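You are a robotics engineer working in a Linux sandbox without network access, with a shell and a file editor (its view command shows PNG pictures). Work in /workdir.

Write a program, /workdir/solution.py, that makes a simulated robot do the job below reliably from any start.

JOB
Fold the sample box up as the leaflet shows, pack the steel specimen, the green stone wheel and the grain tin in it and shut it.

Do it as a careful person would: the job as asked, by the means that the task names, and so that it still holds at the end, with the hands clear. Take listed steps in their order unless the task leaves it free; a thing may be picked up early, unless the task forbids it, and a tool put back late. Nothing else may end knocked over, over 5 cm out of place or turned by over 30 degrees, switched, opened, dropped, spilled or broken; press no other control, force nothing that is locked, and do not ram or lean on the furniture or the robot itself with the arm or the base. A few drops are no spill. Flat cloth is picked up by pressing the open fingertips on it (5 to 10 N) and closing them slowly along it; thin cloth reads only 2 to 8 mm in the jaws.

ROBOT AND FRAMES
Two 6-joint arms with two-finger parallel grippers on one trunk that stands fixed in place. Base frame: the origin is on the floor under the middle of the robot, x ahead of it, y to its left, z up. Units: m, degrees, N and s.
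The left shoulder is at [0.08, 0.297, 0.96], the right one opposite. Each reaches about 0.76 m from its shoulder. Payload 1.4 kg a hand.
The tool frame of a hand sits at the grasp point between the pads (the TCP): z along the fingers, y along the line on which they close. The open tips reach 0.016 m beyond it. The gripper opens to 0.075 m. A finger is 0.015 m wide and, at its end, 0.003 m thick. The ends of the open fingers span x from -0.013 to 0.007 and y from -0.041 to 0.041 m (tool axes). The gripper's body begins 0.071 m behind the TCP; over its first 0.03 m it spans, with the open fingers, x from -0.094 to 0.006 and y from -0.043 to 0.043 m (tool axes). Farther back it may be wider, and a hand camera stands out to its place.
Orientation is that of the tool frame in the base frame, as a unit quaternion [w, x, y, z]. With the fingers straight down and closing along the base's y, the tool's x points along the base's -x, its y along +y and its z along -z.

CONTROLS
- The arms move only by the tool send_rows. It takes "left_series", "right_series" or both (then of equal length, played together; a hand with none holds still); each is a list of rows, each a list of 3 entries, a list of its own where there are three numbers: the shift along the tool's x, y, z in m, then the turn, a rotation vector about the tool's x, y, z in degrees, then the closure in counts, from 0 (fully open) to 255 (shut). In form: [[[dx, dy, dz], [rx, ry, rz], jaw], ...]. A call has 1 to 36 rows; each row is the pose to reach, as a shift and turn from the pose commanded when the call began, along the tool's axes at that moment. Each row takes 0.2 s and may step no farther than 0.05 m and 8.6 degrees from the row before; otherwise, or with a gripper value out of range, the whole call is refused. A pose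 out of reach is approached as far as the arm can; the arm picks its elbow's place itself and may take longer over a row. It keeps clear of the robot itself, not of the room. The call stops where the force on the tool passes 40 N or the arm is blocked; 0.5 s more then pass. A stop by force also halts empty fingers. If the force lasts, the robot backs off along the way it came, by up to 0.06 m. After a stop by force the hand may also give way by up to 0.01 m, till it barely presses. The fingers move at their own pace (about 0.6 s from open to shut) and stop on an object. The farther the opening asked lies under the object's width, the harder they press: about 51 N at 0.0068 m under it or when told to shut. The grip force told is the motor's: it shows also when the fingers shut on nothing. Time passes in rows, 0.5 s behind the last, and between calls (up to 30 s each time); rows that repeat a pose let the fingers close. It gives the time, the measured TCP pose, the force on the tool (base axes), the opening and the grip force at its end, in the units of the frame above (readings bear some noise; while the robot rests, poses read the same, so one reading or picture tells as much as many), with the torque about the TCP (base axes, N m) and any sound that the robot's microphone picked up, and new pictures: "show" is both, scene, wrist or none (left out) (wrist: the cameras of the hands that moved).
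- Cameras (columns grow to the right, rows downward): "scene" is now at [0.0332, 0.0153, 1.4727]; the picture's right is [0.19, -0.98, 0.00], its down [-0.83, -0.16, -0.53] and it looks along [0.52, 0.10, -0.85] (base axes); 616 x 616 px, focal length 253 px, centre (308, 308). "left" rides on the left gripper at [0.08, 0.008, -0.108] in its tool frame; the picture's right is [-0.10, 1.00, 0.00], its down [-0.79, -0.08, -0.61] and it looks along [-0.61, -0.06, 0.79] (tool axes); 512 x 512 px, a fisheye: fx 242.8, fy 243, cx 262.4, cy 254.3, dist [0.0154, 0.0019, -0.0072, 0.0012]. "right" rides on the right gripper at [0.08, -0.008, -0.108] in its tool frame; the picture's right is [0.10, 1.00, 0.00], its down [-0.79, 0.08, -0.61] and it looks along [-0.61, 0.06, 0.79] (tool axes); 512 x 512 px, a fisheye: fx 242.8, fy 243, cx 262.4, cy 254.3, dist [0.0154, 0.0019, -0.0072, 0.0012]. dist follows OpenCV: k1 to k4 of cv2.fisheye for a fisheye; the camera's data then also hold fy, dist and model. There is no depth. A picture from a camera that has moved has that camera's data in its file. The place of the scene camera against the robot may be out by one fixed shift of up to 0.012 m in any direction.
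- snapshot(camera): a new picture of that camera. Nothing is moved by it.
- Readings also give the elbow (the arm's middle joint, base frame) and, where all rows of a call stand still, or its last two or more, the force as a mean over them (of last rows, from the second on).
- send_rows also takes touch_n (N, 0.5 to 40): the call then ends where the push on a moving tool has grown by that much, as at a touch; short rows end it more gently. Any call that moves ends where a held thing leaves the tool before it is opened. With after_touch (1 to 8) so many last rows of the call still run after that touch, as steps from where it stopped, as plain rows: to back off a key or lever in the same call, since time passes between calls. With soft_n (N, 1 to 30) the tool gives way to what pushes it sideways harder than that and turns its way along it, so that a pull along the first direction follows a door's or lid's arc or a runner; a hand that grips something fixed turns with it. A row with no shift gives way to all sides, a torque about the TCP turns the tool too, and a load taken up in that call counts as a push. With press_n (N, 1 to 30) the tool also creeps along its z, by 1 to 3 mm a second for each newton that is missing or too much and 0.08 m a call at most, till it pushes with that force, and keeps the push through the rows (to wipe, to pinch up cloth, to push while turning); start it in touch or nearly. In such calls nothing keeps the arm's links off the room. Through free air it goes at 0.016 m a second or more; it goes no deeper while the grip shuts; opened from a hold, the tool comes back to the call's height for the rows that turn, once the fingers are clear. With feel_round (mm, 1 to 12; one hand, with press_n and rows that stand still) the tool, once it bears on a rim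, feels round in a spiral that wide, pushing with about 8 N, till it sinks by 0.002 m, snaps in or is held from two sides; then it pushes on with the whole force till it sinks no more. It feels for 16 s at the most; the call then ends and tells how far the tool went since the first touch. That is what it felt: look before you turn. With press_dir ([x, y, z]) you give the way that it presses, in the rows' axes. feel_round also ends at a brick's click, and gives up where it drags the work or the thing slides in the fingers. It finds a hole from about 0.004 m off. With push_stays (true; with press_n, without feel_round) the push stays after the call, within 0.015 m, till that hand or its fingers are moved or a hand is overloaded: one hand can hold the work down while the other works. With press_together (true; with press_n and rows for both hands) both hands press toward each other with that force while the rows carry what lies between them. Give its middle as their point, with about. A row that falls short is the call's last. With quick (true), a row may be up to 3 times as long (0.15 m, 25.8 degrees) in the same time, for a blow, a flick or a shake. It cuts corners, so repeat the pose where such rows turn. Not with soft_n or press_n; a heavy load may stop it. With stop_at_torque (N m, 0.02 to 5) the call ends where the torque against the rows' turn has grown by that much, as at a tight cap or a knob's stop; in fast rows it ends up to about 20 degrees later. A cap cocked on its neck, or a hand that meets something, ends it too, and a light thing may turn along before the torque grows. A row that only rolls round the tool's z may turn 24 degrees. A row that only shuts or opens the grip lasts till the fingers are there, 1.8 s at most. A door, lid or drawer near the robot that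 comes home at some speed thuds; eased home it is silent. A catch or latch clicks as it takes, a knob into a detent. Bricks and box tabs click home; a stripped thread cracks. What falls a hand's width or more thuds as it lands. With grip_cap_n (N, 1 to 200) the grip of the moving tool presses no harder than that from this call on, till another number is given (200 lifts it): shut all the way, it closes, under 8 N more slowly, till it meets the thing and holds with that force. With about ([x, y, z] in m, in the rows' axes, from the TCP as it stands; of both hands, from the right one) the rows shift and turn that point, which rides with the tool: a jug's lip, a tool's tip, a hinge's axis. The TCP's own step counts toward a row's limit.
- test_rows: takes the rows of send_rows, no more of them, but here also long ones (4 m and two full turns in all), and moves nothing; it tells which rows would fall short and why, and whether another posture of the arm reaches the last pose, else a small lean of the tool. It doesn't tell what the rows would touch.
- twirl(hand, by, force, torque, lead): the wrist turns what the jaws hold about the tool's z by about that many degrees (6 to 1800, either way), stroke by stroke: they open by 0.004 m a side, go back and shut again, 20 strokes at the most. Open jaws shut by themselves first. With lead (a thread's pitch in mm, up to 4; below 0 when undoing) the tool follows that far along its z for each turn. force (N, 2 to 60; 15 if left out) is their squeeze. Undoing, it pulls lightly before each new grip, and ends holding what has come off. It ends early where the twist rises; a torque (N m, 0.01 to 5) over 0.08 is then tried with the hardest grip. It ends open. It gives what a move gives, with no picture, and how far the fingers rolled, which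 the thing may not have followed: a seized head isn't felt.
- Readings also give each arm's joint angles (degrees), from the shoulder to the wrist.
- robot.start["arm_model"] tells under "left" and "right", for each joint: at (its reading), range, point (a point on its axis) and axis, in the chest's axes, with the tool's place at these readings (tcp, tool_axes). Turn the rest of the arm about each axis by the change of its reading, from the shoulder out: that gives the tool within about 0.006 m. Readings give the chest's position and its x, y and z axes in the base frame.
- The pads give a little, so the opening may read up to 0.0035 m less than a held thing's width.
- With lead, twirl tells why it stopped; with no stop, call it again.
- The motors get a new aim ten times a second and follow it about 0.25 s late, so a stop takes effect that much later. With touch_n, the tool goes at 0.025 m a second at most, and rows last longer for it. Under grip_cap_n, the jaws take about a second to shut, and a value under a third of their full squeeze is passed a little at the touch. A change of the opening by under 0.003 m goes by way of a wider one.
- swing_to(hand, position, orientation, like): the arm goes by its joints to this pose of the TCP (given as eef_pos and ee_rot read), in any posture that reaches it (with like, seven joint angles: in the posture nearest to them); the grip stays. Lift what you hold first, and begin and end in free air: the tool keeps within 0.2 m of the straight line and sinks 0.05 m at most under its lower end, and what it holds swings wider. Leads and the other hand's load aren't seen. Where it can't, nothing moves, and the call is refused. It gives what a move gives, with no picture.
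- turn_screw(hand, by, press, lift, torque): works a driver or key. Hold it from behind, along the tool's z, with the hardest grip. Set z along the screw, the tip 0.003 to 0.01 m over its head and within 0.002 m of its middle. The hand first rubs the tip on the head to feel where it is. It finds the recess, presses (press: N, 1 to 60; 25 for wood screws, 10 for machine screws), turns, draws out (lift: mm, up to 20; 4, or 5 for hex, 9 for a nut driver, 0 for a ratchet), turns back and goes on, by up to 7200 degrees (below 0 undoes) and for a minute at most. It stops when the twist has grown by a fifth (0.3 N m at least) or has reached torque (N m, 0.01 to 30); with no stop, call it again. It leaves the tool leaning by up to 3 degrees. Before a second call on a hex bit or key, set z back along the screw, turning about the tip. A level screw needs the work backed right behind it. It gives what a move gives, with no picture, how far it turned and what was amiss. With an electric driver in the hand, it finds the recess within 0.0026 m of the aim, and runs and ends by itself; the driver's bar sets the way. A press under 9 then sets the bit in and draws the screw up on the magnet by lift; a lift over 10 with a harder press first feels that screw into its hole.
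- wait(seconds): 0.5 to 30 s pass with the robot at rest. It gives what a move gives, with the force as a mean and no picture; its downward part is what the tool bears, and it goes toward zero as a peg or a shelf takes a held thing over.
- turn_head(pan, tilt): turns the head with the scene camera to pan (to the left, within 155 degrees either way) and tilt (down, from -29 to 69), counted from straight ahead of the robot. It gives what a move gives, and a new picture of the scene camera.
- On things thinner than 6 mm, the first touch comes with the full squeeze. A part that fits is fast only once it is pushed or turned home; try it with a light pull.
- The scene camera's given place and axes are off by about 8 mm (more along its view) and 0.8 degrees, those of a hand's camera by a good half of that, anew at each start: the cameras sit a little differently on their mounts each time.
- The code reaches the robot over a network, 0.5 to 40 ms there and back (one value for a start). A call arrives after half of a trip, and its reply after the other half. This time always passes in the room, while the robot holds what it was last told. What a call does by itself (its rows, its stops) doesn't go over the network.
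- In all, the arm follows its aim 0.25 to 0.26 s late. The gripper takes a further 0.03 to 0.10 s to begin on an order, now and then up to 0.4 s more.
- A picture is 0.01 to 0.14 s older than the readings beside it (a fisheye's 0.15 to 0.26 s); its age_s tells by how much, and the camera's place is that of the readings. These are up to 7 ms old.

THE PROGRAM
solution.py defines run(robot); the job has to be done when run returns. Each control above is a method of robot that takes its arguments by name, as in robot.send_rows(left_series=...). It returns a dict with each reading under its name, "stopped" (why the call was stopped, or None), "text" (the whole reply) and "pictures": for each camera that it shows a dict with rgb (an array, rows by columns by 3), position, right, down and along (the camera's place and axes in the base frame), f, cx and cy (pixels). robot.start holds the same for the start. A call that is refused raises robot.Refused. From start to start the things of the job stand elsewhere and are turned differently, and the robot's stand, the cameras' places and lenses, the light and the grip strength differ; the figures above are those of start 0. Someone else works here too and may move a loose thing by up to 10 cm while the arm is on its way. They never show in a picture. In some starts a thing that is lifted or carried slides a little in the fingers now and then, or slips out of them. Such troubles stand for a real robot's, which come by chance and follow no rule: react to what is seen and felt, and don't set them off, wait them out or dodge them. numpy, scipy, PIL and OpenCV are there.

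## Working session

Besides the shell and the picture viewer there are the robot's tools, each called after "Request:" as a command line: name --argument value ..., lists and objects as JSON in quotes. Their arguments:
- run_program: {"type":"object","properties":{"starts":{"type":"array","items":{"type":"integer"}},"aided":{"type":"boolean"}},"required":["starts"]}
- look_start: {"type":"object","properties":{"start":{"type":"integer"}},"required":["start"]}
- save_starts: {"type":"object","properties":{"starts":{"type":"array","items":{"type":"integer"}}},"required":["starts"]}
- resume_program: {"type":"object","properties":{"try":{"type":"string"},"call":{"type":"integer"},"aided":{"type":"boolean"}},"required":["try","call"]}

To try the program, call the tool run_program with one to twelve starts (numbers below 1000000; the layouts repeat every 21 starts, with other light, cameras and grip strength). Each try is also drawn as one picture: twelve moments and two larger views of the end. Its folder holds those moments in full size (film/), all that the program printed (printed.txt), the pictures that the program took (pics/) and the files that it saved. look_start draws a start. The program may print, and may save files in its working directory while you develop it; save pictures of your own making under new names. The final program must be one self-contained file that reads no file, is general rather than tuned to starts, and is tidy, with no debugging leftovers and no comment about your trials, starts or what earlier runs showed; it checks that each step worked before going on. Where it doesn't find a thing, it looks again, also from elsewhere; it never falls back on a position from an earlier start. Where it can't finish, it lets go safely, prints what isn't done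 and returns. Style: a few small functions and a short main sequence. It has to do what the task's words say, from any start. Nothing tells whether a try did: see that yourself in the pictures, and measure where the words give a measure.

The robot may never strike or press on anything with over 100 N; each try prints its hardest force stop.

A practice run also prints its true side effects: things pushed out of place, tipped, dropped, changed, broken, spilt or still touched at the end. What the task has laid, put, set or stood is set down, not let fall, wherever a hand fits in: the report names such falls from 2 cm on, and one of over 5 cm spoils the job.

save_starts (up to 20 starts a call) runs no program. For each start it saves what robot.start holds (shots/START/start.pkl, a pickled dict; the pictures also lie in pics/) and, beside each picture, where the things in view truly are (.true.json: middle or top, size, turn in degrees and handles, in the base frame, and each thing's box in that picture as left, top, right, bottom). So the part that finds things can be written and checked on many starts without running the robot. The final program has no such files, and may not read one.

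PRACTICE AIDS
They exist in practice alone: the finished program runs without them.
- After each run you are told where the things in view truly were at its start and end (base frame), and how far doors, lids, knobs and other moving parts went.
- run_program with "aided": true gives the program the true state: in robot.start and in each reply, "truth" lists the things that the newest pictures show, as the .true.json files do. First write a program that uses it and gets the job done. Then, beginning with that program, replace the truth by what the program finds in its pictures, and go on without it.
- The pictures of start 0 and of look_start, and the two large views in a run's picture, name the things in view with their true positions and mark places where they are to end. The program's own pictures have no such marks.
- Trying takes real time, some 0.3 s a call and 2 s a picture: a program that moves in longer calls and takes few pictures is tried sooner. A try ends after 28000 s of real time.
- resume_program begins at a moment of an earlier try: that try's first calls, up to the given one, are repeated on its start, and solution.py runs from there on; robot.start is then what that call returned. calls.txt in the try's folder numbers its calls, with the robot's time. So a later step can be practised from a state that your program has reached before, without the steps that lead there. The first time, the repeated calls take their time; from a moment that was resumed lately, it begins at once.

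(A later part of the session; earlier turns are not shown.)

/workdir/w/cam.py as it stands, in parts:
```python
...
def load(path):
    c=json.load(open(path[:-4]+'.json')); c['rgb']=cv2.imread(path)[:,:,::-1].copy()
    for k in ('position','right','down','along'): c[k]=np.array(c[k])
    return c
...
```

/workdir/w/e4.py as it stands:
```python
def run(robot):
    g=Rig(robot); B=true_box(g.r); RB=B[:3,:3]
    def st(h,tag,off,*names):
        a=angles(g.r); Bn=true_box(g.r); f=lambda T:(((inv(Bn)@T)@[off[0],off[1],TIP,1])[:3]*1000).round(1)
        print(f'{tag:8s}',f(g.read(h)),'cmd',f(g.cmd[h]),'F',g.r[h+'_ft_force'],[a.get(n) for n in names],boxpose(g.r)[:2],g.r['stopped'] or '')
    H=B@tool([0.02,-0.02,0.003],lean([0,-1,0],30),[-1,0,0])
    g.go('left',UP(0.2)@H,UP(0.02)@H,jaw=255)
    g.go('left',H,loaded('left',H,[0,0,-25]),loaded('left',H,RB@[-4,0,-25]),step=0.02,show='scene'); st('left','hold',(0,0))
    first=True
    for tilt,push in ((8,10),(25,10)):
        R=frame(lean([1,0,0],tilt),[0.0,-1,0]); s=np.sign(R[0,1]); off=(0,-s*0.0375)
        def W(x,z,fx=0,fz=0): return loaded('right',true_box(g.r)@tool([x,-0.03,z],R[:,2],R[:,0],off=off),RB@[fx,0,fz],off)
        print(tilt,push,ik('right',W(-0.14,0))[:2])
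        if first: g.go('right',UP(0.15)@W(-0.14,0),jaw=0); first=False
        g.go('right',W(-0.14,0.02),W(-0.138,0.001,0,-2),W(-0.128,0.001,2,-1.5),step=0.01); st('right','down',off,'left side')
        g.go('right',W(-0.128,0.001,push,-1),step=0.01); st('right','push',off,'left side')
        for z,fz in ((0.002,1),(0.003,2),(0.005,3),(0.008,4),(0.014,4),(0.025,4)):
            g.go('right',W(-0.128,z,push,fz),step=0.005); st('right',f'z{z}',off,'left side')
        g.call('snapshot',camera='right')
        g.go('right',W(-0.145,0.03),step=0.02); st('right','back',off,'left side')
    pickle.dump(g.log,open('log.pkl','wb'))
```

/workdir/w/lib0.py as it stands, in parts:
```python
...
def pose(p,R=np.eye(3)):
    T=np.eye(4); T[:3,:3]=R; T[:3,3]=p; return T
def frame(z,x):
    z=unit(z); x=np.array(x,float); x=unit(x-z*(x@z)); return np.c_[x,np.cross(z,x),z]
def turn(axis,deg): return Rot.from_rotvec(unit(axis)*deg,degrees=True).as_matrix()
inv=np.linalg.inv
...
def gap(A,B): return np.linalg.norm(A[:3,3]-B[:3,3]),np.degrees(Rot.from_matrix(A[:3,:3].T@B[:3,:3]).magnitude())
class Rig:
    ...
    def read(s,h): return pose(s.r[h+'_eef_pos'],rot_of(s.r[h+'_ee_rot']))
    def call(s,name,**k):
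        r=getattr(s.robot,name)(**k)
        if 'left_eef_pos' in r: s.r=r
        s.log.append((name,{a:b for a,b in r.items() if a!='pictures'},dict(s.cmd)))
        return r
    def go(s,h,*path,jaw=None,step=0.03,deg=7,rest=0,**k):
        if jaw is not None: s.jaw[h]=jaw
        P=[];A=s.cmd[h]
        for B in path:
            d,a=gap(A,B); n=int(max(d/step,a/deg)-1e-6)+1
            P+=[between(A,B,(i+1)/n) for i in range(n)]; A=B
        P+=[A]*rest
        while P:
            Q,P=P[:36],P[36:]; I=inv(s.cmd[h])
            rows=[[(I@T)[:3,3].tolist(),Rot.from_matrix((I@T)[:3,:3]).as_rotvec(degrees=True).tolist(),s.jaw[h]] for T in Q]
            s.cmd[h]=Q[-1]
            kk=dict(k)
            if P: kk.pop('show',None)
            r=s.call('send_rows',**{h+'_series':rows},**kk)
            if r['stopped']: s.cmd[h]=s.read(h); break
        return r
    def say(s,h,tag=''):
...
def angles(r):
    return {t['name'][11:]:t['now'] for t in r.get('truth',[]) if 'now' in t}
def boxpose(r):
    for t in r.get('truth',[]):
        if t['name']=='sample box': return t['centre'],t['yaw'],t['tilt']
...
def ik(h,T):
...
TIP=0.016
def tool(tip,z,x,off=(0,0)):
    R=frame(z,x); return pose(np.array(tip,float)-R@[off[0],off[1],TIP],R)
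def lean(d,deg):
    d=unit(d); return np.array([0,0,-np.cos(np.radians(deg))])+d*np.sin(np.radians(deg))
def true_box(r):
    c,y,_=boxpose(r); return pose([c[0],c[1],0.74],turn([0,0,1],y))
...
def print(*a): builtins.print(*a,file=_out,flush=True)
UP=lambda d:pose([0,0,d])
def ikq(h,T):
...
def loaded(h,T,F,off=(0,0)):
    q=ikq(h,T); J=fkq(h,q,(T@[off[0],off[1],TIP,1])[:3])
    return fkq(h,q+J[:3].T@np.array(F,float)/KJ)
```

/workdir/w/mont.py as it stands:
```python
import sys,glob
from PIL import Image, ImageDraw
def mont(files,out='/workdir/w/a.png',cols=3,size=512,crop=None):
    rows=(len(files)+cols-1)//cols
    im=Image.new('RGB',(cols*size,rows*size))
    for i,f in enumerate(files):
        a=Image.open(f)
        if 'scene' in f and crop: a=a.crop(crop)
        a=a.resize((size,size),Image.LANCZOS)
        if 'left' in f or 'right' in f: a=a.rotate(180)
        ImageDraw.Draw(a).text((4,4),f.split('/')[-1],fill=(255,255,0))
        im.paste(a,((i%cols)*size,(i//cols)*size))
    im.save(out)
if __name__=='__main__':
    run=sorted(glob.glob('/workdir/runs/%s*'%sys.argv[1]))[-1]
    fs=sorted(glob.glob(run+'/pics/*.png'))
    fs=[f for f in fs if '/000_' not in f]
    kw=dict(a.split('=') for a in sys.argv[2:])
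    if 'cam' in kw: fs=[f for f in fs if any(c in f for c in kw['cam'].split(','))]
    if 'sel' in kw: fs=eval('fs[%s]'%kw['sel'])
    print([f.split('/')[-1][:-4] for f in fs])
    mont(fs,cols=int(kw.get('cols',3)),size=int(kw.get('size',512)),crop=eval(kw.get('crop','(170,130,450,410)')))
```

```bash
cd /workdir; cat runs/007*/out.txt | cut -c1-300
```

```text
hold     [ 14.8 -15.5  -1.4] cmd [-56.8  40.4 -84.2] F [4.0, 0.5, 24.2] [] ([0.429, 0.06, 0.741], -4.0) 
8 10 (np.float64(44.774366845321566), array([ 57.7,  52. ,  81. ,  43.2,  -7. , -28.5]))
down     [-138.   -70.9  179.1] cmd [-116.   -28.4   -1.3] F [-0.3, -0.9, 0.4] [0.0] ([0.429, 0.06, 0.741], -4.0) 
push     [-90.3 -87.7 185.5] cmd [-63.6 -19.9  11.1] F [-0.2, -1.6, -0.7] [0.0] ([0.429, 0.06, 0.741], -4.0) 
z0.002   [-86.5 -86.  193. ] cmd [-62.4 -18.8  17.5] F [-1.7, -0.7, -1.1] [0.0] ([0.429, 0.06, 0.741], -4.0) 
z0.003   [-84.5 -86.  195.9] cmd [-61.8 -18.3  21.2] F [-0.3, 0.5, 0.0] [0.0] ([0.429, 0.06, 0.741], -4.0) 
z0.005   [-83.8 -86.9 200.1] cmd [-61.2 -17.8  25.9] F [-1.3, -0.5, -0.5] [0.0] ([0.429, 0.06, 0.741], -4.0) 
z0.008   [-82.9 -87.6 203.6] cmd [-60.7 -17.5  31.6] F [-0.5, -0.4, -0.8] [0.0] ([0.429, 0.06, 0.741], -4.0) 
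z0.014   [-83.  -87.6 210. ] cmd [-61.  -17.9  37.5] F [-0.1, -1.0, -0.5] [0.0] ([0.429, 0.06, 0.741], -4.0) 
z0.025   [-83.5 -88.7 221.7] cmd [-61.4 -18.5  48.2] F [-0.4, -1.3, -0.6] [0.0] ([0.429, 0.06, 0.741], -4.0) 
back     [-154.8  -59.9  214.3] cmd [-145.  -30.   30.] F [0.9, -1.3, 0.0] [0.0] ([0.429, 0.06, 0.741], -4.0) 
25 10 (np.float64(57.264642236851685), array([ 64.2,  46.7,  92.7,  30.7, -23.1, -23.9]))
down     [-150.3  -60.2  212.7] cmd [-119.4  -29.9    0.2] F [1.4, -0.2, 0.3] [0.0] ([0.429, 0.06, 0.741], -4.0) 
push     [-118.3  -78.   211.9] cmd [-75.  -24.8  18.6] F [-0.6, -0.2, -0.2] [0.0] ([0.429, 0.06, 0.741], -4.0) 
z0.002   [-112.3  -77.7  216.8] cmd [-72.  -23.1  25.8] F [-0.1, -0.4, -0.2] [0.0] ([0.429, 0.06, 0.741], -4.0) 
z0.003   [-109.   -78.3  221.1] cmd [-70.5 -22.3  29.9] F [-1.1, -0.5, -0.6] [0.0] ([0.429, 0.06, 0.741], -4.0) 
z0.005   [-105.9  -79.4  223.9] cmd [-69.  -21.5  35. ] F [-0.7, -0.4, -0.8] [0.0] ([0.429, 0.06, 0.741], -4.0) 
z0.008   [-102.7  -80.2  230.1] cmd [-67.6 -20.9  41.2] F [-0.2, -1.6, -1.3] [0.0] ([0.429, 0.06, 0.741], -4.0) 
z0.014   [-101.4  -81.2  235.6] cmd [-67.8 -21.2  47.1] F [0.3, -0.7, -0.6] [0.0] ([0.429, 0.06, 0.741], -4.0) 
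z0.025   [-98.6 -84.3 243.7] cmd [-68.1 -21.8  57.9] F [-1.0, 0.3, -1.0] [0.0] ([0.429, 0.06, 0.741], -4.0) 
back     [-98.5 -84.3 243.8] cmd [-145.  -30.   30.] F [-0.9, -0.7, -0.2] [0.0] ([0.429, 0.06, 0.741], -4.0) 
```

```bash
cd /workdir; python3 - <<'E'
import pickle,glob
for f,idx in (('007',(2,3,4,-1)),('005',(15,16))):
  log=pickle.load(open(glob.glob(f'/workdir/runs/{f}*/log.pkl')[0],'rb'))
  for i in idx:
    r=log[i][1]
    print(f,i,[l for l in r['text'].split('\n') if not l.startswith(('left_','right_','chest','head'))])
E
python3 w/mont.py 007 cols=3 size=400
```

```text
007 2 ['t: 9.6', 'right hand out of reach, approached as far as the arm can: row 9 (row 9: the arm would meet the other arm; short by 0.006 m and 3.0 degrees)', "right joints allow a turn about the tool's z of: [130.0, 0.0]"]
007 3 ['t: 10.3', 'right hand out of reach, approached as far as the arm can: row 1 (row 1: the arm would meet the other arm; short by 0.01 m and 0.0 degrees)', "right joints allow a turn about the tool's z of: [130.0, 0.0]"]
007 4 ['t: 12.0', "right joints allow a turn about the tool's z of: [130.0, -30.0]"]
007 -1 ['t: 27.2', 'right hand out of reach, approached as far as the arm can: row 1 (row 1: joint 4 at its end (1 is at the shoulder); short by 0.019 m and 3.0 degrees)', "right joints allow a turn about the tool's z of: [130.0, -110.0]"]
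005 15 ['t: 28.1', "right joints allow a turn about the tool's z of: [150.0, -90.0]"]
005 16 ['t: 28.8', 'right hand out of reach, approached as far as the arm can: row 1 (row 1: the arm would meet the other arm; short by 0.009 m and 3.0 degrees)', "right joints allow a turn about the tool's z of: [0.0, -90.0]"]
['002_scene', '013_right', '025_right']
```

View /workdir/w/a.png

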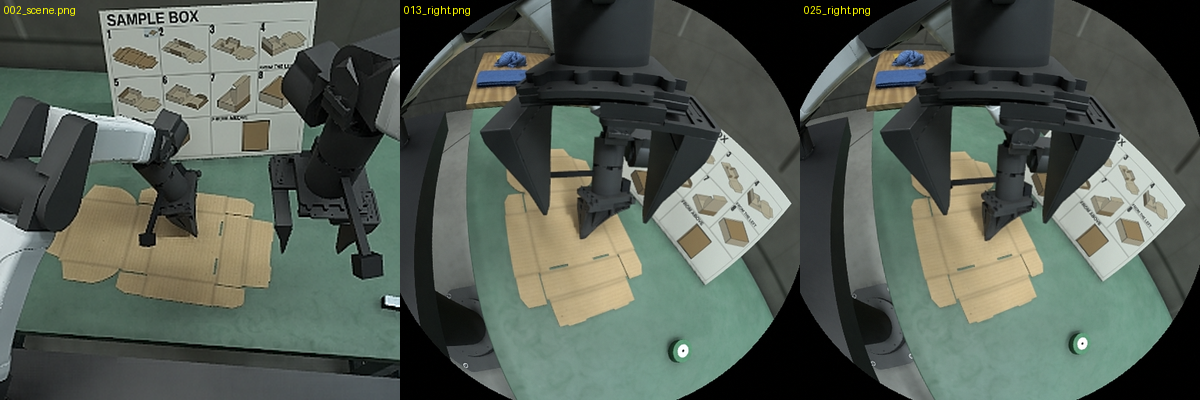

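```bash
cd /workdir; python3 - <<'E'
s=open('w/lib0.py').read()
s=s.replace("            if r['stopped']: s.cmd[h]=s.read(h); break\n","""            short=[v for a,v in r.items() if 'out of reach' in a]
            if r['stopped'] or short:
                print('!!',r['stopped'],short); s.cmd[h]=s.read(h)
                if short: raise RuntimeError(short)
                break
""")
open('w/lib0.py','w').write(s)
s=open('w/e4.py').read()
s=s.replace("H=B@tool([0.02,-0.02,0.003],lean([0,-1,0],30),[-1,0,0])","H=B@tool([0.05,-0.02,0.003],lean([0,-1,0],25),[0,1,0])")
open('w/e4.py','w').write(s)
E
cat w/lib0.py w/e4.py > solution.py; python3 - <<'E'
import sys; sys.path.insert(0,'/workdir/w')
from lib0 import *
B=pose([0.43,0.06,0.74],turn([0,0,1],-4))
H=B@tool([0.05,-0.02,0.003],lean([0,-1,0],25),[0,1,0])
print(ik('left',H)[:2],ik('left',UP(0.2)@H)[:2],ik('left',loaded('left',H,[-4,0,-25]))[:2])
E
```

```text
(np.float64(45.52677060594767), array([-28.3,  55.4,  74.3,  39.4, -22.7,  63.6])) (np.float64(6.730175802180668), array([-28.3,  49.8,  38.1,  81.3, -22.7,  63.6])) (np.float64(39.19405190171777), array([-29. ,  64.5,  79.8,  48.8, -20. ,  62.6]))
```

Request:
run_program --starts '[12]' --aided true

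```text
start 12: the program crashed; ended at 10 s after 3 calls; force stops 0; side effects: sample box is still touched; picture: runs/008_start12/film.png
truly, at the start (base frame, m): sample box middle [0.43, 0.06, 0.741], turned -4.0 degrees; steel specimen middle [0.324, -0.35, 0.75], turned -97.0 degrees; sample box inside top [0.43, 0.062, 0.743], turned -4.0 degrees; green stone wheel middle [0.525, -0.265, 0.749], turned 171.0 degrees; grain tin middle [0.44, 0.485, 0.749], turned 126.0 degrees; sample box left front ear middle [0.317, -0.029, 0.741], turned to -0.0 degrees (shut 90.0, open 0.0); sample box inner wall middle [0.418, -0.089, 0.741], turned to 0.0 degrees (shut 90.0, open 0.0); sample box wall top middle [0.42, -0.063, 0.741], turned to -0.0 degrees (shut 90.0, open 0.0); sample box front wall middle [0.422, -0.035, 0.741], turned to -0.0 degrees (shut 90.0, open 0.0); sample box left side middle [0.324, 0.068, 0.741], turned to -0.0 degrees (shut 90.0, open 0.0); sample box right front ear middle [0.528, -0.045, 0.741], turned to -0.0 degrees (shut 90.0, open 0.0); sample box left lid wing middle [0.349, 0.256, 0.741], turned to 0.0 degrees (shut 90.0, open 0.0); sample box lid flap middle [0.45, 0.332, 0.741], turned to 0.0 degrees (shut 90.0, open 0.0); sample box left back ear middle [0.331, 0.163, 0.741], turned to 0.0 degrees (shut 90.0, open 0.0); sample box right side middle [0.535, 0.052, 0.741], turned to -0.0 degrees (shut 90.0, open 0.0); sample box lid middle [0.443, 0.246, 0.741], turned to 0.0 degrees (shut 90.0, open 0.0)
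truly, at the end (base frame, m): sample box middle [0.43, 0.06, 0.741], turned -4.0 degrees; steel specimen middle [0.324, -0.35, 0.75], turned -97.0 degrees; sample box inside top [0.43, 0.062, 0.743], turned -4.0 degrees; green stone wheel middle [0.525, -0.265, 0.749], turned 171.0 degrees; grain tin middle [0.44, 0.485, 0.749], turned 126.0 degrees; sample box right side middle [0.535, 0.052, 0.741], turned to 0.1 degrees (shut 90.0, open 0.0); sample box front wall middle [0.422, -0.035, 0.741], turned to 0.0 degrees (shut 90.0, open 0.0); sample box right front ear middle [0.528, -0.045, 0.742], turned to 0.0 degrees (shut 90.0, open 0.0); sample box back wall middle [0.437, 0.156, 0.741], turned to 0.1 degrees (shut 90.0, open 0.0); sample box right back ear middle [0.542, 0.147, 0.741], turned to 0.1 degrees (shut 90.0, open 0.0); sample box wall top middle [0.42, -0.063, 0.742], turned to -0.0 degrees (shut 90.0, open 0.0); sample box inner wall middle [0.418, -0.089, 0.742], turned to -0.0 degrees (shut 90.0, open 0.0); sample box left side middle [0.324, 0.068, 0.741], turned to 0.0 degrees (shut 90.0, open 0.0); sample box left front ear middle [0.317, -0.029, 0.742], turned to -0.0 degrees (shut 90.0, open 0.0); sample box left back ear middle [0.331, 0.163, 0.741], turned to 0.0 degrees (shut 90.0, open 0.0); sample box lid middle [0.443, 0.246, 0.742], turned to -0.0 degrees (shut 90.0, open 0.0)
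truly, parts that move: sample box left front ear turns from 90 (shut) to 0 (open) degrees: -0 at the start, -0 to -0 on the way, -0 at the end; sample box inner wall turns from 90 (shut) to 0 (open) degrees: 0 at the start, 0 to 0 on the way, -0 at the end; sample box wall top turns from 90 (shut) to 0 (open) degrees: -0 at the start, -0 to -0 on the way, -0 at the end; sample box front wall turns from 90 (shut) to 0 (open) degrees: -0 at the start, -0 to -0 on the way, 0 at the end; sample box left side turns from 90 (shut) to 0 (open) degrees: -0 at the start, -0 to -0 on the way, 0 at the end; sample box right front ear turns from 90 (shut) to 0 (open) degrees: -0 at the start, -0 to -0 on the way, 0 at the end; sample box left lid wing turns from 90 (shut) to 0 (open) degrees: 0 at the start, 0 to 0 on the way, 0 at the end; sample box lid flap turns from 90 (shut) to 0 (open) degrees: 0 at the start, 0 to 0 on the way, 0 at the end
Traceback (most recent call last):
  File "solution.py", line 117, in run
    if first: g.go('right',UP(0.15)@W(-0.14,0),jaw=0); first=False
              ~~~~^^^^^^^^^^^^^^^^^^^^^^^^^^^^^^^^^^^
  File "solution.py", line 44, in go
    if short: raise RuntimeError(short)
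              ^^^^^^^^^^^^^^^^^^^^^^^^^
RuntimeError: ['row 9 (row 9: the arm would meet the other arm; short by 0.015 m and 7.0 degrees)']
```

```bash
cd /workdir; cat runs/008*/out.txt | cut -c1-300
```

```text
hold     [ 41.  -15.4  -1. ] cmd [-60.1  34.8 -77.3] F [2.7, 0.4, 24.0] [] ([0.43, 0.06, 0.741], -4.0) 
8 10 (np.float64(44.68694149592045), array([ 57.6,  52.1,  80.8,  43.3,  -7. , -28.6]))
!! None ['row 9 (row 9: the arm would meet the other arm; short by 0.015 m and 7.0 degrees)']
```

```bash
cd /workdir; cat > w/e4.py <<'E'
def run(robot):
    g=Rig(robot); B=true_box(g.r); RB=B[:3,:3]
    def st(h,tag,off,*names):
        a=angles(g.r); Bn=true_box(g.r); f=lambda T:(((inv(Bn)@T)@[off[0],off[1],TIP,1])[:3]*1000).round(1)
        print(f'{tag:8s}',f(g.read(h)),'F',g.r[h+'_ft_force'],[a.get(n) for n in names],boxpose(g.r)[:2],g.r['stopped'] or '')
    H=B@tool([-0.02,0.14,0.003],lean([0,1,0],45),[-1,0,0])
    g.go('right',UP(0.1)@H,UP(0.02)@H,jaw=255)
    g.go('right',H,loaded('right',H,[0,0,-20]),loaded('right',H,RB@[0,4,-20]),step=0.02,show='scene'); st('right','hold',(0,0))
    first=True; h='left'; N=('lid flap','lid','back wall')
    for tilt,push in ((8,10),(25,10)):
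        R=frame(lean([0,-1,0],tilt),[-1,0,0]); s=np.sign(-R[1,1]); off=(0,-s*0.0375)
        def W(x,z,fx=0,fz=0): return loaded(h,true_box(g.r)@tool([-0.02,x,z],R[:,2],R[:,0],off=off),RB@[0,-fx,fz],off)
        print(tilt,push,ik(h,W(0.3,0))[:2])
        if first: g.go(h,UP(0.1)@W(0.305,0),jaw=0); first=False
        g.go(h,W(0.305,0.02),W(0.302,0.001,0,-2),W(0.291,0.001,2,-1.5),step=0.01); st(h,'down',off,*N)
        g.go(h,W(0.291,0.001,push,-1),step=0.01); st(h,'push',off,*N)
        for z,fz in ((0.002,1),(0.003,2),(0.005,3),(0.008,4),(0.014,4),(0.025,4)):
            g.go(h,W(0.291,z,push,fz),step=0.005); st(h,f'z{z}',off,*N)
        g.call('snapshot',camera=h)
        g.go(h,W(0.31,0.03),step=0.02); st(h,'back',off,*N)
    pickle.dump(g.log,open('log.pkl','wb'))
E
cat w/lib0.py w/e4.py > solution.py; python3 - <<'E'
import sys; sys.path.insert(0,'/workdir/w')
from lib0 import *
B=pose([0.43,0.06,0.74],turn([0,0,1],-4))
H=B@tool([-0.02,0.14,0.003],lean([0,1,0],45),[-1,0,0])
print(ik('right',H)[:2],ik('right',UP(0.1)@H)[:2],ik('right',loaded('right',H,[0,4,-20]))[:2])
E
```

```text
(np.float64(29.539941349412125), array([43.1, 71.7, 58.3, 13.8, 28.8, 56.7])) (np.float64(26.82324583583594), array([43.1, 61. , 55.6, 27.1, 28.8, 56.7])) (np.float64(33.72335902206617), array([44.1, 79.6, 62.5, 23.3, 18.9, 53.8]))
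```

Request:
run_program --starts '[12]' --aided true

```text
start 12: the program ran to its end; ended at 31 s after 23 calls; force stops 0; side effects: sample box lid is still touched; picture: runs/009_start12/film.png
truly, at the start (base frame, m): sample box middle [0.43, 0.06, 0.741], turned -4.0 degrees; steel specimen middle [0.324, -0.35, 0.75], turned -97.0 degrees; sample box inside top [0.43, 0.062, 0.743], turned -4.0 degrees; green stone wheel middle [0.525, -0.265, 0.749], turned 171.0 degrees; grain tin middle [0.44, 0.485, 0.749], turned 126.0 degrees; sample box left front ear middle [0.317, -0.029, 0.741], turned to -0.0 degrees (shut 90.0, open 0.0); sample box inner wall middle [0.418, -0.089, 0.741], turned to 0.0 degrees (shut 90.0, open 0.0); sample box wall top middle [0.42, -0.063, 0.741], turned to -0.0 degrees (shut 90.0, open 0.0); sample box front wall middle [0.422, -0.035, 0.741], turned to -0.0 degrees (shut 90.0, open 0.0); sample box left side middle [0.324, 0.068, 0.741], turned to -0.0 degrees (shut 90.0, open 0.0); sample box right front ear middle [0.528, -0.045, 0.741], turned to -0.0 degrees (shut 90.0, open 0.0); sample box left lid wing middle [0.349, 0.256, 0.741], turned to 0.0 degrees (shut 90.0, open 0.0); sample box lid flap middle [0.45, 0.332, 0.741], turned to 0.0 degrees (shut 90.0, open 0.0); sample box left back ear middle [0.331, 0.163, 0.741], turned to 0.0 degrees (shut 90.0, open 0.0); sample box right side middle [0.535, 0.052, 0.741], turned to -0.0 degrees (shut 90.0, open 0.0); sample box lid middle [0.443, 0.246, 0.741], turned to 0.0 degrees (shut 90.0, open 0.0)
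truly, at the end (base frame, m): sample box middle [0.429, 0.06, 0.742], turned -4.0 degrees; steel specimen middle [0.324, -0.35, 0.75], turned -97.0 degrees; sample box inside top [0.429, 0.061, 0.743], turned -4.0 degrees; green stone wheel middle [0.525, -0.265, 0.749], turned 171.0 degrees; grain tin middle [0.44, 0.485, 0.749], turned 126.0 degrees; sample box back wall middle [0.436, 0.155, 0.741], turned to -0.1 degrees (shut 90.0, open 0.0); sample box lid flap middle [0.449, 0.331, 0.742], turned to -0.0 degrees (shut 90.0, open 0.0); sample box lid middle [0.443, 0.245, 0.741], turned to 0.1 degrees (shut 90.0, open 0.0); sample box left back ear middle [0.331, 0.162, 0.742], turned to 0.0 degrees (shut 90.0, open 0.0); sample box left lid wing middle [0.348, 0.255, 0.742], turned to 0.3 degrees (shut 90.0, open 0.0); sample box right back ear middle [0.541, 0.147, 0.742], turned to -0.0 degrees (shut 90.0, open 0.0); sample box right lid wing middle [0.538, 0.242, 0.742], turned to 0.1 degrees (shut 90.0, open 0.0); sample box left side middle [0.324, 0.067, 0.741], turned to 0.0 degrees (shut 90.0, open 0.0); sample box right side middle [0.534, 0.052, 0.742], turned to -0.0 degrees (shut 90.0, open 0.0); sample box front wall middle [0.422, -0.036, 0.742], turned to 0.0 degrees (shut 90.0, open 0.0); sample box left front ear middle [0.317, -0.03, 0.742], turned to 0.0 degrees (shut 90.0, open 0.0)
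truly, parts that move: sample box left front ear turns from 90 (shut) to 0 (open) degrees: -0 at the start, -0 to -0 on the way, 0 at the end; sample box inner wall turns from 90 (shut) to 0 (open) degrees: 0 at the start, 0 to 0 on the way, 0 at the end; sample box wall top turns from 90 (shut) to 0 (open) degrees: -0 at the start, -0 to -0 on the way, -0 at the end; sample box front wall turns from 90 (shut) to 0 (open) degrees: -0 at the start, -0 to -0 on the way, 0 at the end; sample box left side turns from 90 (shut) to 0 (open) degrees: -0 at the start, -0 to -0 on the way, 0 at the end; sample box right front ear turns from 90 (shut) to 0 (open) degrees: -0 at the start, -0 to -0 on the way, -0 at the end; sample box left lid wing turns from 90 (shut) to 0 (open) degrees: 0 at the start, 0 to 0.3 on the way, 0.3 at the end; sample box lid flap turns from 90 (shut) to 0 (open) degrees: 0 at the start, 0 to 10.3 on the way, -0 at the end
```

```bash
cd /workdir; cat runs/009*/out.txt | cut -c1-300
```

```text
hold     [-20.3 134.3  -0.7] F [0.1, -6.9, 22.0] [] ([0.429, 0.06, 0.742], -4.0) 
8 10 (np.float64(44.994989484754825), array([ 6.3, 46.1, 92.4, 43. , -7.9, 10.4]))
down     [-20.4 289.8   0.3] F [0.8, 2.8, -0.9] [-0.0, 0.1, -0.1] ([0.429, 0.06, 0.742], -4.0) 
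push     [-22.1 286.6  -0. ] F [-1.8, 8.6, 0.2] [-0.0, 0.1, -0.1] ([0.429, 0.06, 0.742], -4.0) 
z0.002   [-22.  286.7   1. ] F [1.1, 8.6, -0.4] [1.2, 0.1, -0.1] ([0.429, 0.06, 0.742], -4.0) 
z0.003   [-21.6 286.6   1.3] F [0.4, 9.1, -0.5] [1.7, 0.1, -0.1] ([0.429, 0.06, 0.742], -4.0) 
z0.005   [-21.5 287.    5. ] F [-0.5, 7.7, -1.1] [6.3, 0.1, -0.1] ([0.429, 0.06, 0.742], -4.0) 
z0.008   [-25.  242.1  12.8] F [1.8, -0.5, -0.9] [0.0, 0.1, -0.1] ([0.429, 0.06, 0.742], -4.0) 
z0.014   [-28.4 239.8  18.1] F [0.1, 0.1, -0.5] [0.0, 0.1, -0.1] ([0.429, 0.06, 0.742], -4.0) 
z0.025   [-28.8 239.8  29.3] F [1.0, -0.5, -0.5] [0.0, 0.1, -0.1] ([0.429, 0.06, 0.742], -4.0) 
back     [-20.8 307.5  31.4] F [-3.2, -0.9, -0.2] [0.0, 0.1, -0.1] ([0.429, 0.06, 0.742], -4.0) 
25 10 (np.float64(35.44996096273569), array([ 13.6,  50.8,  84.7,  52.6, -23.8,  19.2]))
down     [-18.4 289.9   2.3] F [0.5, 1.4, 1.0] [0.0, 0.1, -0.1] ([0.429, 0.06, 0.742], -4.0) 
push     [-19.7 286.7   2.5] F [1.4, 9.8, 0.6] [0.0, 0.1, -0.1] ([0.429, 0.06, 0.742], -4.0) 
z0.002   [-19.7 286.8   2.8] F [1.2, 9.5, -0.5] [0.1, 0.1, -0.1] ([0.429, 0.06, 0.742], -4.0) 
z0.003   [-19.6 286.5   3.9] F [0.0, 8.6, 0.8] [1.9, 0.1, -0.1] ([0.429, 0.06, 0.742], -4.0) 
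z0.005   [-20.1 285.8   6.9] F [0.1, 7.6, -0.1] [3.3, 0.1, -0.1] ([0.429, 0.06, 0.742], -4.0) 
z0.008   [-20.  284.7  11.9] F [-0.2, 7.3, -2.2] [10.3, 0.2, -0.1] ([0.429, 0.06, 0.742], -4.0) 
z0.014   [-32.3 237.9  29.4] F [1.7, 0.5, 0.2] [-0.0, 0.1, -0.1] ([0.429, 0.06, 0.742], -4.0) 
z0.025   [-35.2 235.9  40.8] F [0.8, 1.0, -0.9] [-0.0, 0.1, -0.1] ([0.429, 0.06, 0.742], -4.0) 
back     [-20.6 307.8  31.6] F [-0.8, -0.3, 0.2] [-0.0, 0.1, -0.1] ([0.429, 0.06, 0.742], -4.0) 
```

```bash
cd /workdir; cat > w/e5.py <<'E'
def run(robot):
    g=Rig(robot); B=true_box(g.r); RB=B[:3,:3]
    def st(h,tag,off,*names):
        a=angles(g.r); Bn=true_box(g.r); f=lambda T:(((inv(Bn)@T)@[off[0],off[1],TIP,1])[:3]*1000).round(1)
        print(f'{tag:8s}',f(g.read(h)),'F',g.r[h+'_ft_force'],[a.get(n) for n in names],boxpose(g.r)[:2],g.r['stopped'] or '')
    H=B@tool([-0.02,0.14,0.003],lean([0,1,0],45),[-1,0,0])
    g.go('right',UP(0.1)@H,UP(0.02)@H,jaw=255)
    g.go('right',H,loaded('right',H,[0,0,-15]),step=0.02,show='scene'); st('right','hold',(0,0))
    h='left'; N=('lid flap','lid','back wall')
    R=frame(lean([0,-1,0],30),[-1,0,0]); s=np.sign(-R[1,1]); off=(0,-s*0.0375)
    def W(x,z,fx=0,fz=0): return loaded(h,true_box(g.r)@tool([-0.02,x,z],R[:,2],R[:,0],off=off),RB@[0,-fx,fz],off)
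    g.go(h,UP(0.1)@W(0.305,0),jaw=0)
    for push,lift in ((6,0.005),(6,0.007)):
        g.go(h,W(0.305,0.02),W(0.302,0.001,0,-2),W(0.29,0.001,2,-1.5),W(0.289,0.001,push,-1),step=0.01); st(h,'push',off,*N)
        g.go(h,W(0.289,lift,push,3),W(0.289,lift,push,3),W(0.30,lift,0,1),step=0.05); st(h,'lift',off,*N)
    g.go(h,W(0.302,0.001,0,-2),W(0.285,0.001,2,-1),step=0.01); st(h,'under',off,*N)
    y0=0.2524
    g.go(h,*[W(y0+0.035*np.cos(a),0.035*np.sin(a)-0.003,2,2) for a in np.radians([10,20,30,40])],step=0.01); st(h,'arc',off,*N)
    g.go(h,W(0.305,0.015),step=0.02); st(h,'back',off,*N)
    for y in (y0+0.016,y0,y0-0.010,y0-0.018,y0-0.026,y0-0.034):
        g.go(h,W(y,0.024 if y>y0-0.02 else 0.02,1.5,0),step=0.01,rest=2); st(h,'in',off,*N); print('     ',g.r.get('left_mean force'))
        g.go(h,W(0.295,0.02),step=0.02); st(h,'back',off,*N)
    for k in range(3):
        g.call('wait',seconds=3); st(h,'wait',off,*N)
    g.call('snapshot',camera=h)
    pickle.dump(g.log,open('log.pkl','wb'))
E
cat w/lib0.py w/e5.py > solution.py
```

```text
(no output)
```

Request:
run_program --starts '[12]' --aided true

```text
start 12: the program ran to its end; ended at 53 s after 26 calls; force stops 0; side effects: sample box lid is still touched; picture: runs/010_start12/film.png
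truly, at the start (base frame, m): sample box middle [0.43, 0.06, 0.741], turned -4.0 degrees; steel specimen middle [0.324, -0.35, 0.75], turned -97.0 degrees; sample box inside top [0.43, 0.062, 0.743], turned -4.0 degrees; green stone wheel middle [0.525, -0.265, 0.749], turned 171.0 degrees; grain tin middle [0.44, 0.485, 0.749], turned 126.0 degrees; sample box left front ear middle [0.317, -0.029, 0.741], turned to -0.0 degrees (shut 90.0, open 0.0); sample box inner wall middle [0.418, -0.089, 0.741], turned to 0.0 degrees (shut 90.0, open 0.0); sample box wall top middle [0.42, -0.063, 0.741], turned to -0.0 degrees (shut 90.0, open 0.0); sample box front wall middle [0.422, -0.035, 0.741], turned to -0.0 degrees (shut 90.0, open 0.0); sample box left side middle [0.324, 0.068, 0.741], turned to -0.0 degrees (shut 90.0, open 0.0); sample box right front ear middle [0.528, -0.045, 0.741], turned to -0.0 degrees (shut 90.0, open 0.0); sample box left lid wing middle [0.349, 0.256, 0.741], turned to 0.0 degrees (shut 90.0, open 0.0); sample box lid flap middle [0.45, 0.332, 0.741], turned to 0.0 degrees (shut 90.0, open 0.0); sample box left back ear middle [0.331, 0.163, 0.741], turned to 0.0 degrees (shut 90.0, open 0.0); sample box right side middle [0.535, 0.052, 0.741], turned to -0.0 degrees (shut 90.0, open 0.0); sample box lid middle [0.443, 0.246, 0.741], turned to 0.0 degrees (shut 90.0, open 0.0)
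truly, at the end (base frame, m): sample box middle [0.424, -0.01, 0.742], turned -4.0 degrees; steel specimen middle [0.324, -0.35, 0.75], turned -97.0 degrees; sample box inside top [0.424, -0.009, 0.743], turned -4.0 degrees; green stone wheel middle [0.525, -0.265, 0.749], turned 171.0 degrees; grain tin middle [0.44, 0.485, 0.749], turned 126.0 degrees; sample box lid middle [0.436, 0.175, 0.741], turned to 0.0 degrees (shut 90.0, open 0.0); sample box lid flap middle [0.442, 0.261, 0.742], turned to 0.0 degrees (shut 90.0, open 0.0); sample box left lid wing middle [0.342, 0.185, 0.742], turned to 0.1 degrees (shut 90.0, open 0.0); sample box back wall middle [0.43, 0.085, 0.742], turned to -0.0 degrees (shut 90.0, open 0.0); sample box right lid wing middle [0.531, 0.172, 0.742], turned to 0.1 degrees (shut 90.0, open 0.0); sample box left back ear middle [0.325, 0.092, 0.742], turned to 0.0 degrees (shut 90.0, open 0.0); sample box right back ear middle [0.535, 0.077, 0.742], turned to 0.0 degrees (shut 90.0, open 0.0); sample box left side middle [0.318, -0.003, 0.742], turned to 0.0 degrees (shut 90.0, open 0.0); sample box right side middle [0.529, -0.018, 0.742], turned to 0.0 degrees (shut 90.0, open 0.0); sample box front wall middle [0.417, -0.106, 0.742], turned to 0.0 degrees (shut 90.0, open 0.0); sample box left front ear middle [0.312, -0.101, 0.742], turned to 0.0 degrees (shut 90.0, open 0.0)
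truly, parts that move: sample box left front ear turns from 90 (shut) to 0 (open) degrees: -0 at the start, -0 to -0 on the way, 0 at the end; sample box inner wall turns from 90 (shut) to 0 (open) degrees: 0 at the start, 0 to 0 on the way, 0 at the end; sample box wall top turns from 90 (shut) to 0 (open) degrees: -0 at the start, -0 to -0 on the way, -0 at the end; sample box front wall turns from 90 (shut) to 0 (open) degrees: -0 at the start, -0 to -0 on the way, 0 at the end; sample box left side turns from 90 (shut) to 0 (open) degrees: -0 at the start, -0 to -0 on the way, 0 at the end; sample box right front ear turns from 90 (shut) to 0 (open) degrees: -0 at the start, -0 to -0 on the way, -0 at the end; sample box left lid wing turns from 90 (shut) to 0 (open) degrees: 0 at the start, 0 to 0.1 on the way, 0.1 at the end; sample box lid flap turns from 90 (shut) to 0 (open) degrees: 0 at the start, 0 to 0 on the way, 0 at the end
```

```bash
cd /workdir; cat runs/010*/out.txt | cut -c1-300
```

```text
!! stopped in row 8 (right hand): the arm was blocked; the commanded pose is now the measured one []
hold     [-17.  140.    8.9] F [0.6, 0.2, 0.4] [] ([0.429, 0.06, 0.742], -4.0) stopped in row 8 (right hand): the arm was blocked; the commanded pose is now the measured one
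push     [-23.  283.6   6.5] F [0.8, 0.7, 0.8] [-0.0, 0.0, -0.0] ([0.428, 0.039, 0.742], -4.0) 
lift     [-20.1 295.8   9.6] F [-0.1, -0.1, -0.3] [-0.0, 0.0, -0.0] ([0.428, 0.039, 0.741], -4.0) 
push     [-23.6 290.4   4.8] F [1.9, 0.9, 0.5] [0.0, 0.0, -0.0] ([0.425, 0.012, 0.741], -4.0) 
lift     [-21.4 299.   10.8] F [0.8, -0.2, -0.3] [0.0, 0.0, -0.0] ([0.425, 0.01, 0.742], -4.0) 
under    [-20.4 290.6   2.7] F [0.9, -0.3, 2.3] [0.0, 0.0, -0.0] ([0.424, 0.0, 0.742], -4.0) 
arc      [-20.8 278.4  23.9] F [1.5, 0.0, -0.6] [0.0, 0.0, -0.0] ([0.423, -0.008, 0.742], -4.0) 
back     [-19.8 303.3  16.7] F [2.1, 0.4, -0.1] [0.0, 0.0, -0.0] ([0.423, -0.008, 0.742], -4.0) 
in       [-21.9 262.7  23.6] F [1.9, 0.2, 0.3] [0.0, 0.0, -0.0] ([0.423, -0.008, 0.741], -4.0) 
      [1.18, 0.0, 0.09]
back     [-19.  293.   21.2] F [-0.8, -0.1, 0.2] [0.0, 0.0, -0.0] ([0.423, -0.008, 0.741], -4.0) 
in       [-21.7 246.7  23.4] F [-0.9, 0.1, -0.6] [0.0, 0.0, -0.0] ([0.423, -0.008, 0.741], -4.0) 
      [0.78, 0.25, -0.3]
back     [-18.7 293.9  21.8] F [1.2, 0.0, -0.3] [0.0, 0.0, -0.0] ([0.423, -0.008, 0.741], -4.0) 
in       [-21.3 240.1  23.7] F [1.5, 2.0, -0.2] [0.0, 0.0, -0.0] ([0.423, -0.008, 0.742], -4.0) 
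      [1.08, 1.27, -0.23]
back     [-20.3 292.5  20.4] F [-2.6, -0.5, 1.2] [0.0, 0.0, -0.0] ([0.423, -0.008, 0.742], -4.0) 
in       [-19.9 237.9  22.9] F [1.2, 3.1, 0.2] [0.0, 0.0, -0.0] ([0.423, -0.008, 0.742], -4.0) 
      [1.22, 3.64, 0.54]
back     [-20.5 293.   21.6] F [-0.2, -0.7, -0.3] [0.0, 0.0, -0.0] ([0.423, -0.008, 0.742], -4.0) 
in       [-19.5 236.9  20.4] F [0.6, 6.6, 2.4] [0.0, 0.0, -0.0] ([0.423, -0.008, 0.742], -4.0) 
      [0.93, 5.52, 1.44]
back     [-21.1 294.3  20.7] F [1.2, 0.7, 1.0] [0.0, 0.0, -0.0] ([0.423, -0.008, 0.742], -4.0) 
in       [-21.  238.7  22.1] F [0.3, 7.5, 2.4] [0.0, 0.0, -0.0] ([0.424, -0.011, 0.742], -4.0) 
      [0.37, 7.4, 2.22]
back     [-20.9 295.9  19.9] F [-1.5, -0.2, 0.7] [0.0, 0.0, -0.0] ([0.424, -0.011, 0.742], -4.0) 
wait     [-20.8 296.1  20. ] F [-1.2, 0.3, -0.7] [0.0, 0.0, -0.0] ([0.424, -0.011, 0.742], -4.0) 
wait     [-20.5 295.9  20.1] F [0.0, -0.6, 0.4] [0.0, 0.0, -0.0] ([0.424, -0.011, 0.742], -4.0) 
wait     [-20.4 294.9  20.1] F [-0.3, -0.6, -0.1] [0.0, 0.0, -0.0] ([0.424, -0.01, 0.742], -4.0) 
```

```bash
cd /workdir; python3 - <<'E'
import sys; sys.path.insert(0,'/workdir/w')
from lib0 import *
import builtins; print=builtins.print
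B=pose([0.43,0.06,0.74],turn([0,0,1],-4))
H=B@tool([-0.02,0.14,0.003],lean([0,1,0],45),[-1,0,0])
for f in (15,20): L=loaded('right',H,[0,0,-f]); print(gap(H,L),(L-H)[:3,3],np.degrees(ikq('right',L)-ikq('right',H)))
H=B@tool([0.05,-0.02,0.003],lean([0,-1,0],25),[0,1,0]); L=loaded('left',H,[0,0,-25]); print(gap(H,L),(L-H)[:3,3],np.degrees(ikq('left',L)-ikq('left',H)))
import glob
for f in ('009','010'):
  log=pickle.load(open(glob.glob(f'/workdir/runs/{f}*/log.pkl')[0],'rb'))
  print(log[0][1]['t']);print([l for l in log[1][1]['text'].split('\n') if not l.startswith(('left_','chest','head'))])
E
```

```text
(np.float64(0.1297295317243109), np.float64(20.014278778901677)) [-0.0411 -0.067  -0.1032] [ 0.      6.2972  3.5727  9.3059 -8.3182 -2.6755]
(np.float64(0.1717740595038443), np.float64(26.74174225936937)) [-0.0586 -0.0936 -0.1316] [  0.       8.3922   4.7709  12.4045 -11.0909  -3.5673]
(np.float64(0.11746291694000888), np.float64(17.87667315498004)) [-0.0674  0.0523 -0.0807] [0.     8.4846 4.5687 4.1819 4.7667 0.0021]
3.7
['t: 6.7', 'right_eef_pos: [0.4174, 0.1844, 0.7509]', 'right_ee_rot: [0.008, 0.038, 0.929, 0.369]', 'right_ft_force: [0.1, -6.9, 22.0]', 'right_ft_torque: [0.1, 0.08, 0.07]', 'right_width: 0.0', 'right_grip_force: 42.5', 'right_joint angles: [43.0, 71.5, 0.0, 58.5, 15.6, 61.9, 56.5]', 'right_elbow: [0.2568, -0.1162, 1.0439]', "right joints allow a turn about the tool's z of: [60.0, -180.0]"]
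3.7
['t: 6.3', 'right_eef_pos: [0.4211, 0.1894, 0.7601]', 'right_ee_rot: [0.009, 0.034, 0.921, 0.389]', 'right_ft_force: [0.6, 0.2, 0.4]', 'right_ft_torque: [0.0, -0.02, 0.0]', 'right_width: 0.0', 'right_grip_force: 42.7', 'right_joint angles: [42.7, 71.4, 0.0, 58.0, 14.0, 60.2, 57.0]', 'right_elbow: [0.2578, -0.1172, 1.0439]', "right joints allow a turn about the tool's z of: [60.0, -180.0]", 'stops so far: 1', 'stopped in row 8 (right hand): the arm was blocked; the commanded pose is now the measured one']
```

```bash
cd /workdir; cat > w/e6.py <<'E'
def run(robot):
    g=Rig(robot); B=true_box(g.r); RB=B[:3,:3]
    def st(h,tag,off,*names):
        a=angles(g.r); Bn=true_box(g.r); w=g.r[h+'_width']/2; f=lambda T,o:(((inv(Bn)@T)@[0,o,TIP,1])[:3]*1000).round(1)
        print(f'{tag:8s}',f(g.read(h),-w),f(g.read(h),w),'F',g.r[h+'_ft_force'],g.r[h+'_grip_force'],[a.get(n) for n in names],boxpose(g.r)[:2],g.r['stopped'] or '')
    h='left'; N=('lid flap','lid','back wall'); y0=0.2524
    def P(al,w,F=0,z=0.003,ya=0.225):
        R=frame(lean([0,1,0],al),[-1,0,0]); off=(0,-w/2)
        return loaded(h,B@tool([-0.02,ya,z],R[:,2],R[:,0],off=off),[0,0,-F],off)
    g.go(h,P(-3,0.075,z=0.1),P(-3,0.075,z=0.015),jaw=0)
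    g.go(h,P(-3,0.075),P(-3,0.075,8),step=0.015,show='both'); st(h,'down',0,*N)
    g.go(h,P(-3,0.068,8),jaw=255,grip_cap_n=5,rest=2); st(h,'shut',0,*N)
    w=g.r[h+'_width']
    for al in (4,10,16):
        g.go(h,P(al,w,8),deg=4); st(h,f'roll{al}',0,*N); w=g.r[h+'_width']
    g.call('snapshot',camera=h)
    g.go(h,P(16,w+0.01,0),jaw=0,grip_cap_n=200); st(h,'open',0,*N)
    g.go(h,P(10,0.075,z=0.06)); st(h,'up',0,*N)
    H=true_box(g.r)@tool([-0.02,0.10,0.003],lean([0,1,0],35),[-1,0,0])
    g.go('right',UP(0.1)@H,UP(0.02)@H,jaw=255)
    g.go('right',H,loaded('right',H,[0,0,-9]),step=0.02); st('right','hold',(0,0))
    R=frame(lean([0,-1,0],30),[-1,0,0]); s=np.sign(-R[1,1]); off=(0,-s*0.0375)
    def W(x,z,fx=0,fz=0): return loaded(h,true_box(g.r)@tool([-0.02,x,z],R[:,2],R[:,0],off=off),RB@[0,-fx,fz],off)
    g.go(h,W(0.31,0.05),W(0.305,0.02),W(0.302,0.001,0,-2),W(0.285,0.001,1,-1),step=0.01); st(h,'under',off,*N)
    g.go(h,*[W(y0+0.035*np.cos(a),0.035*np.sin(a)-0.003,2,2) for a in np.radians([10,20,30,40])],step=0.01); st(h,'arc',off,*N)
    g.go(h,W(0.305,0.012),step=0.02); st(h,'back',off,*N)
    for y in (y0+0.016,y0,y0-0.010,y0-0.018,y0-0.026,y0-0.034):
        g.go(h,W(y,0.024 if y>y0-0.02 else 0.02,1.5,0),step=0.01,rest=3); st(h,'in',off,*N); print('     ',g.r.get('left_mean force'))
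        g.go(h,W(0.295,0.02),step=0.02); st(h,'back',off,*N)
    for k in range(2):
        g.call('wait',seconds=3); st(h,'wait',off,*N)
    g.call('snapshot',camera=h)
    pickle.dump(g.log,open('log.pkl','wb'))
E
cat w/lib0.py w/e6.py > solution.py
```

```text
(no output)
```

Request:
run_program --starts '[12]' --aided true

```text
start 12: the program ran to its end; ended at 52 s after 29 calls; force stops 0; side effects: sample box back is still touched; picture: runs/011_start12/film.png
truly, at the start (base frame, m): sample box middle [0.43, 0.06, 0.741], turned -4.0 degrees; steel specimen middle [0.324, -0.35, 0.75], turned -97.0 degrees; sample box inside top [0.43, 0.062, 0.743], turned -4.0 degrees; green stone wheel middle [0.525, -0.265, 0.749], turned 171.0 degrees; grain tin middle [0.44, 0.485, 0.749], turned 126.0 degrees; sample box left front ear middle [0.317, -0.029, 0.741], turned to -0.0 degrees (shut 90.0, open 0.0); sample box inner wall middle [0.418, -0.089, 0.741], turned to 0.0 degrees (shut 90.0, open 0.0); sample box wall top middle [0.42, -0.063, 0.741], turned to -0.0 degrees (shut 90.0, open 0.0); sample box front wall middle [0.422, -0.035, 0.741], turned to -0.0 degrees (shut 90.0, open 0.0); sample box left side middle [0.324, 0.068, 0.741], turned to -0.0 degrees (shut 90.0, open 0.0); sample box right front ear middle [0.528, -0.045, 0.741], turned to -0.0 degrees (shut 90.0, open 0.0); sample box left lid wing middle [0.349, 0.256, 0.741], turned to 0.0 degrees (shut 90.0, open 0.0); sample box lid flap middle [0.45, 0.332, 0.741], turned to 0.0 degrees (shut 90.0, open 0.0); sample box left back ear middle [0.331, 0.163, 0.741], turned to 0.0 degrees (shut 90.0, open 0.0); sample box right side middle [0.535, 0.052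, 0.741], turned to -0.0 degrees (shut 90.0, open 0.0); sample box lid middle [0.443, 0.246, 0.741], turned to 0.0 degrees (shut 90.0, open 0.0)
truly, at the end (base frame, m): sample box middle [0.429, 0.044, 0.741], turned -4.0 degrees; steel specimen middle [0.324, -0.35, 0.75], turned -97.0 degrees; sample box inside top [0.43, 0.045, 0.743], turned -4.0 degrees; grain tin middle [0.44, 0.485, 0.749], turned 126.0 degrees; sample box back wall middle [0.436, 0.139, 0.741], turned to 0.0 degrees (shut 90.0, open 0.0); sample box lid flap middle [0.447, 0.315, 0.742], turned to 0.1 degrees (shut 90.0, open 0.0); sample box left back ear middle [0.33, 0.146, 0.742], turned to 0.1 degrees (shut 90.0, open 0.0); sample box lid middle [0.442, 0.23, 0.741], turned to 0.0 degrees (shut 90.0, open 0.0); sample box left lid wing middle [0.347, 0.239, 0.742], turned to 0.2 degrees (shut 90.0, open 0.0); sample box left side middle [0.324, 0.051, 0.741], turned to 0.0 degrees (shut 90.0, open 0.0); sample box right back ear middle [0.541, 0.132, 0.742], turned to 0.1 degrees (shut 90.0, open 0.0); sample box right lid wing middle [0.537, 0.226, 0.742], turned to 0.3 degrees (shut 90.0, open 0.0); sample box right side middle [0.535, 0.037, 0.742], turned to 0.1 degrees (shut 90.0, open 0.0); sample box front wall middle [0.423, -0.052, 0.742], turned to 0.0 degrees (shut 90.0, open 0.0); sample box left front ear middle [0.318, -0.047, 0.742], turned to 0.1 degrees (shut 90.0, open 0.0); sample box wall top middle [0.421, -0.079, 0.742], turned to -0.0 degrees (shut 90.0, open 0.0)
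truly, parts that move: sample box left front ear turns from 90 (shut) to 0 (open) degrees: -0 at the start, -0 to 0.1 on the way, 0.1 at the end; sample box inner wall turns from 90 (shut) to 0 (open) degrees: 0 at the start, 0 to 0 on the way, -0 at the end; sample box wall top turns from 90 (shut) to 0 (open) degrees: -0 at the start, -0 to -0 on the way, -0 at the end; sample box front wall turns from 90 (shut) to 0 (open) degrees: -0 at the start, -0 to -0 on the way, 0 at the end; sample box left side turns from 90 (shut) to 0 (open) degrees: -0 at the start, -0 to -0 on the way, 0 at the end; sample box right front ear turns from 90 (shut) to 0 (open) degrees: -0 at the start, -0 to -0 on the way, -0 at the end; sample box left lid wing turns from 90 (shut) to 0 (open) degrees: 0 at the start, 0 to 0.2 on the way, 0.2 at the end; sample box lid flap turns from 90 (shut) to 0 (open) degrees: 0 at the start, 0 to 1.5 on the way, 0.1 at the end
```

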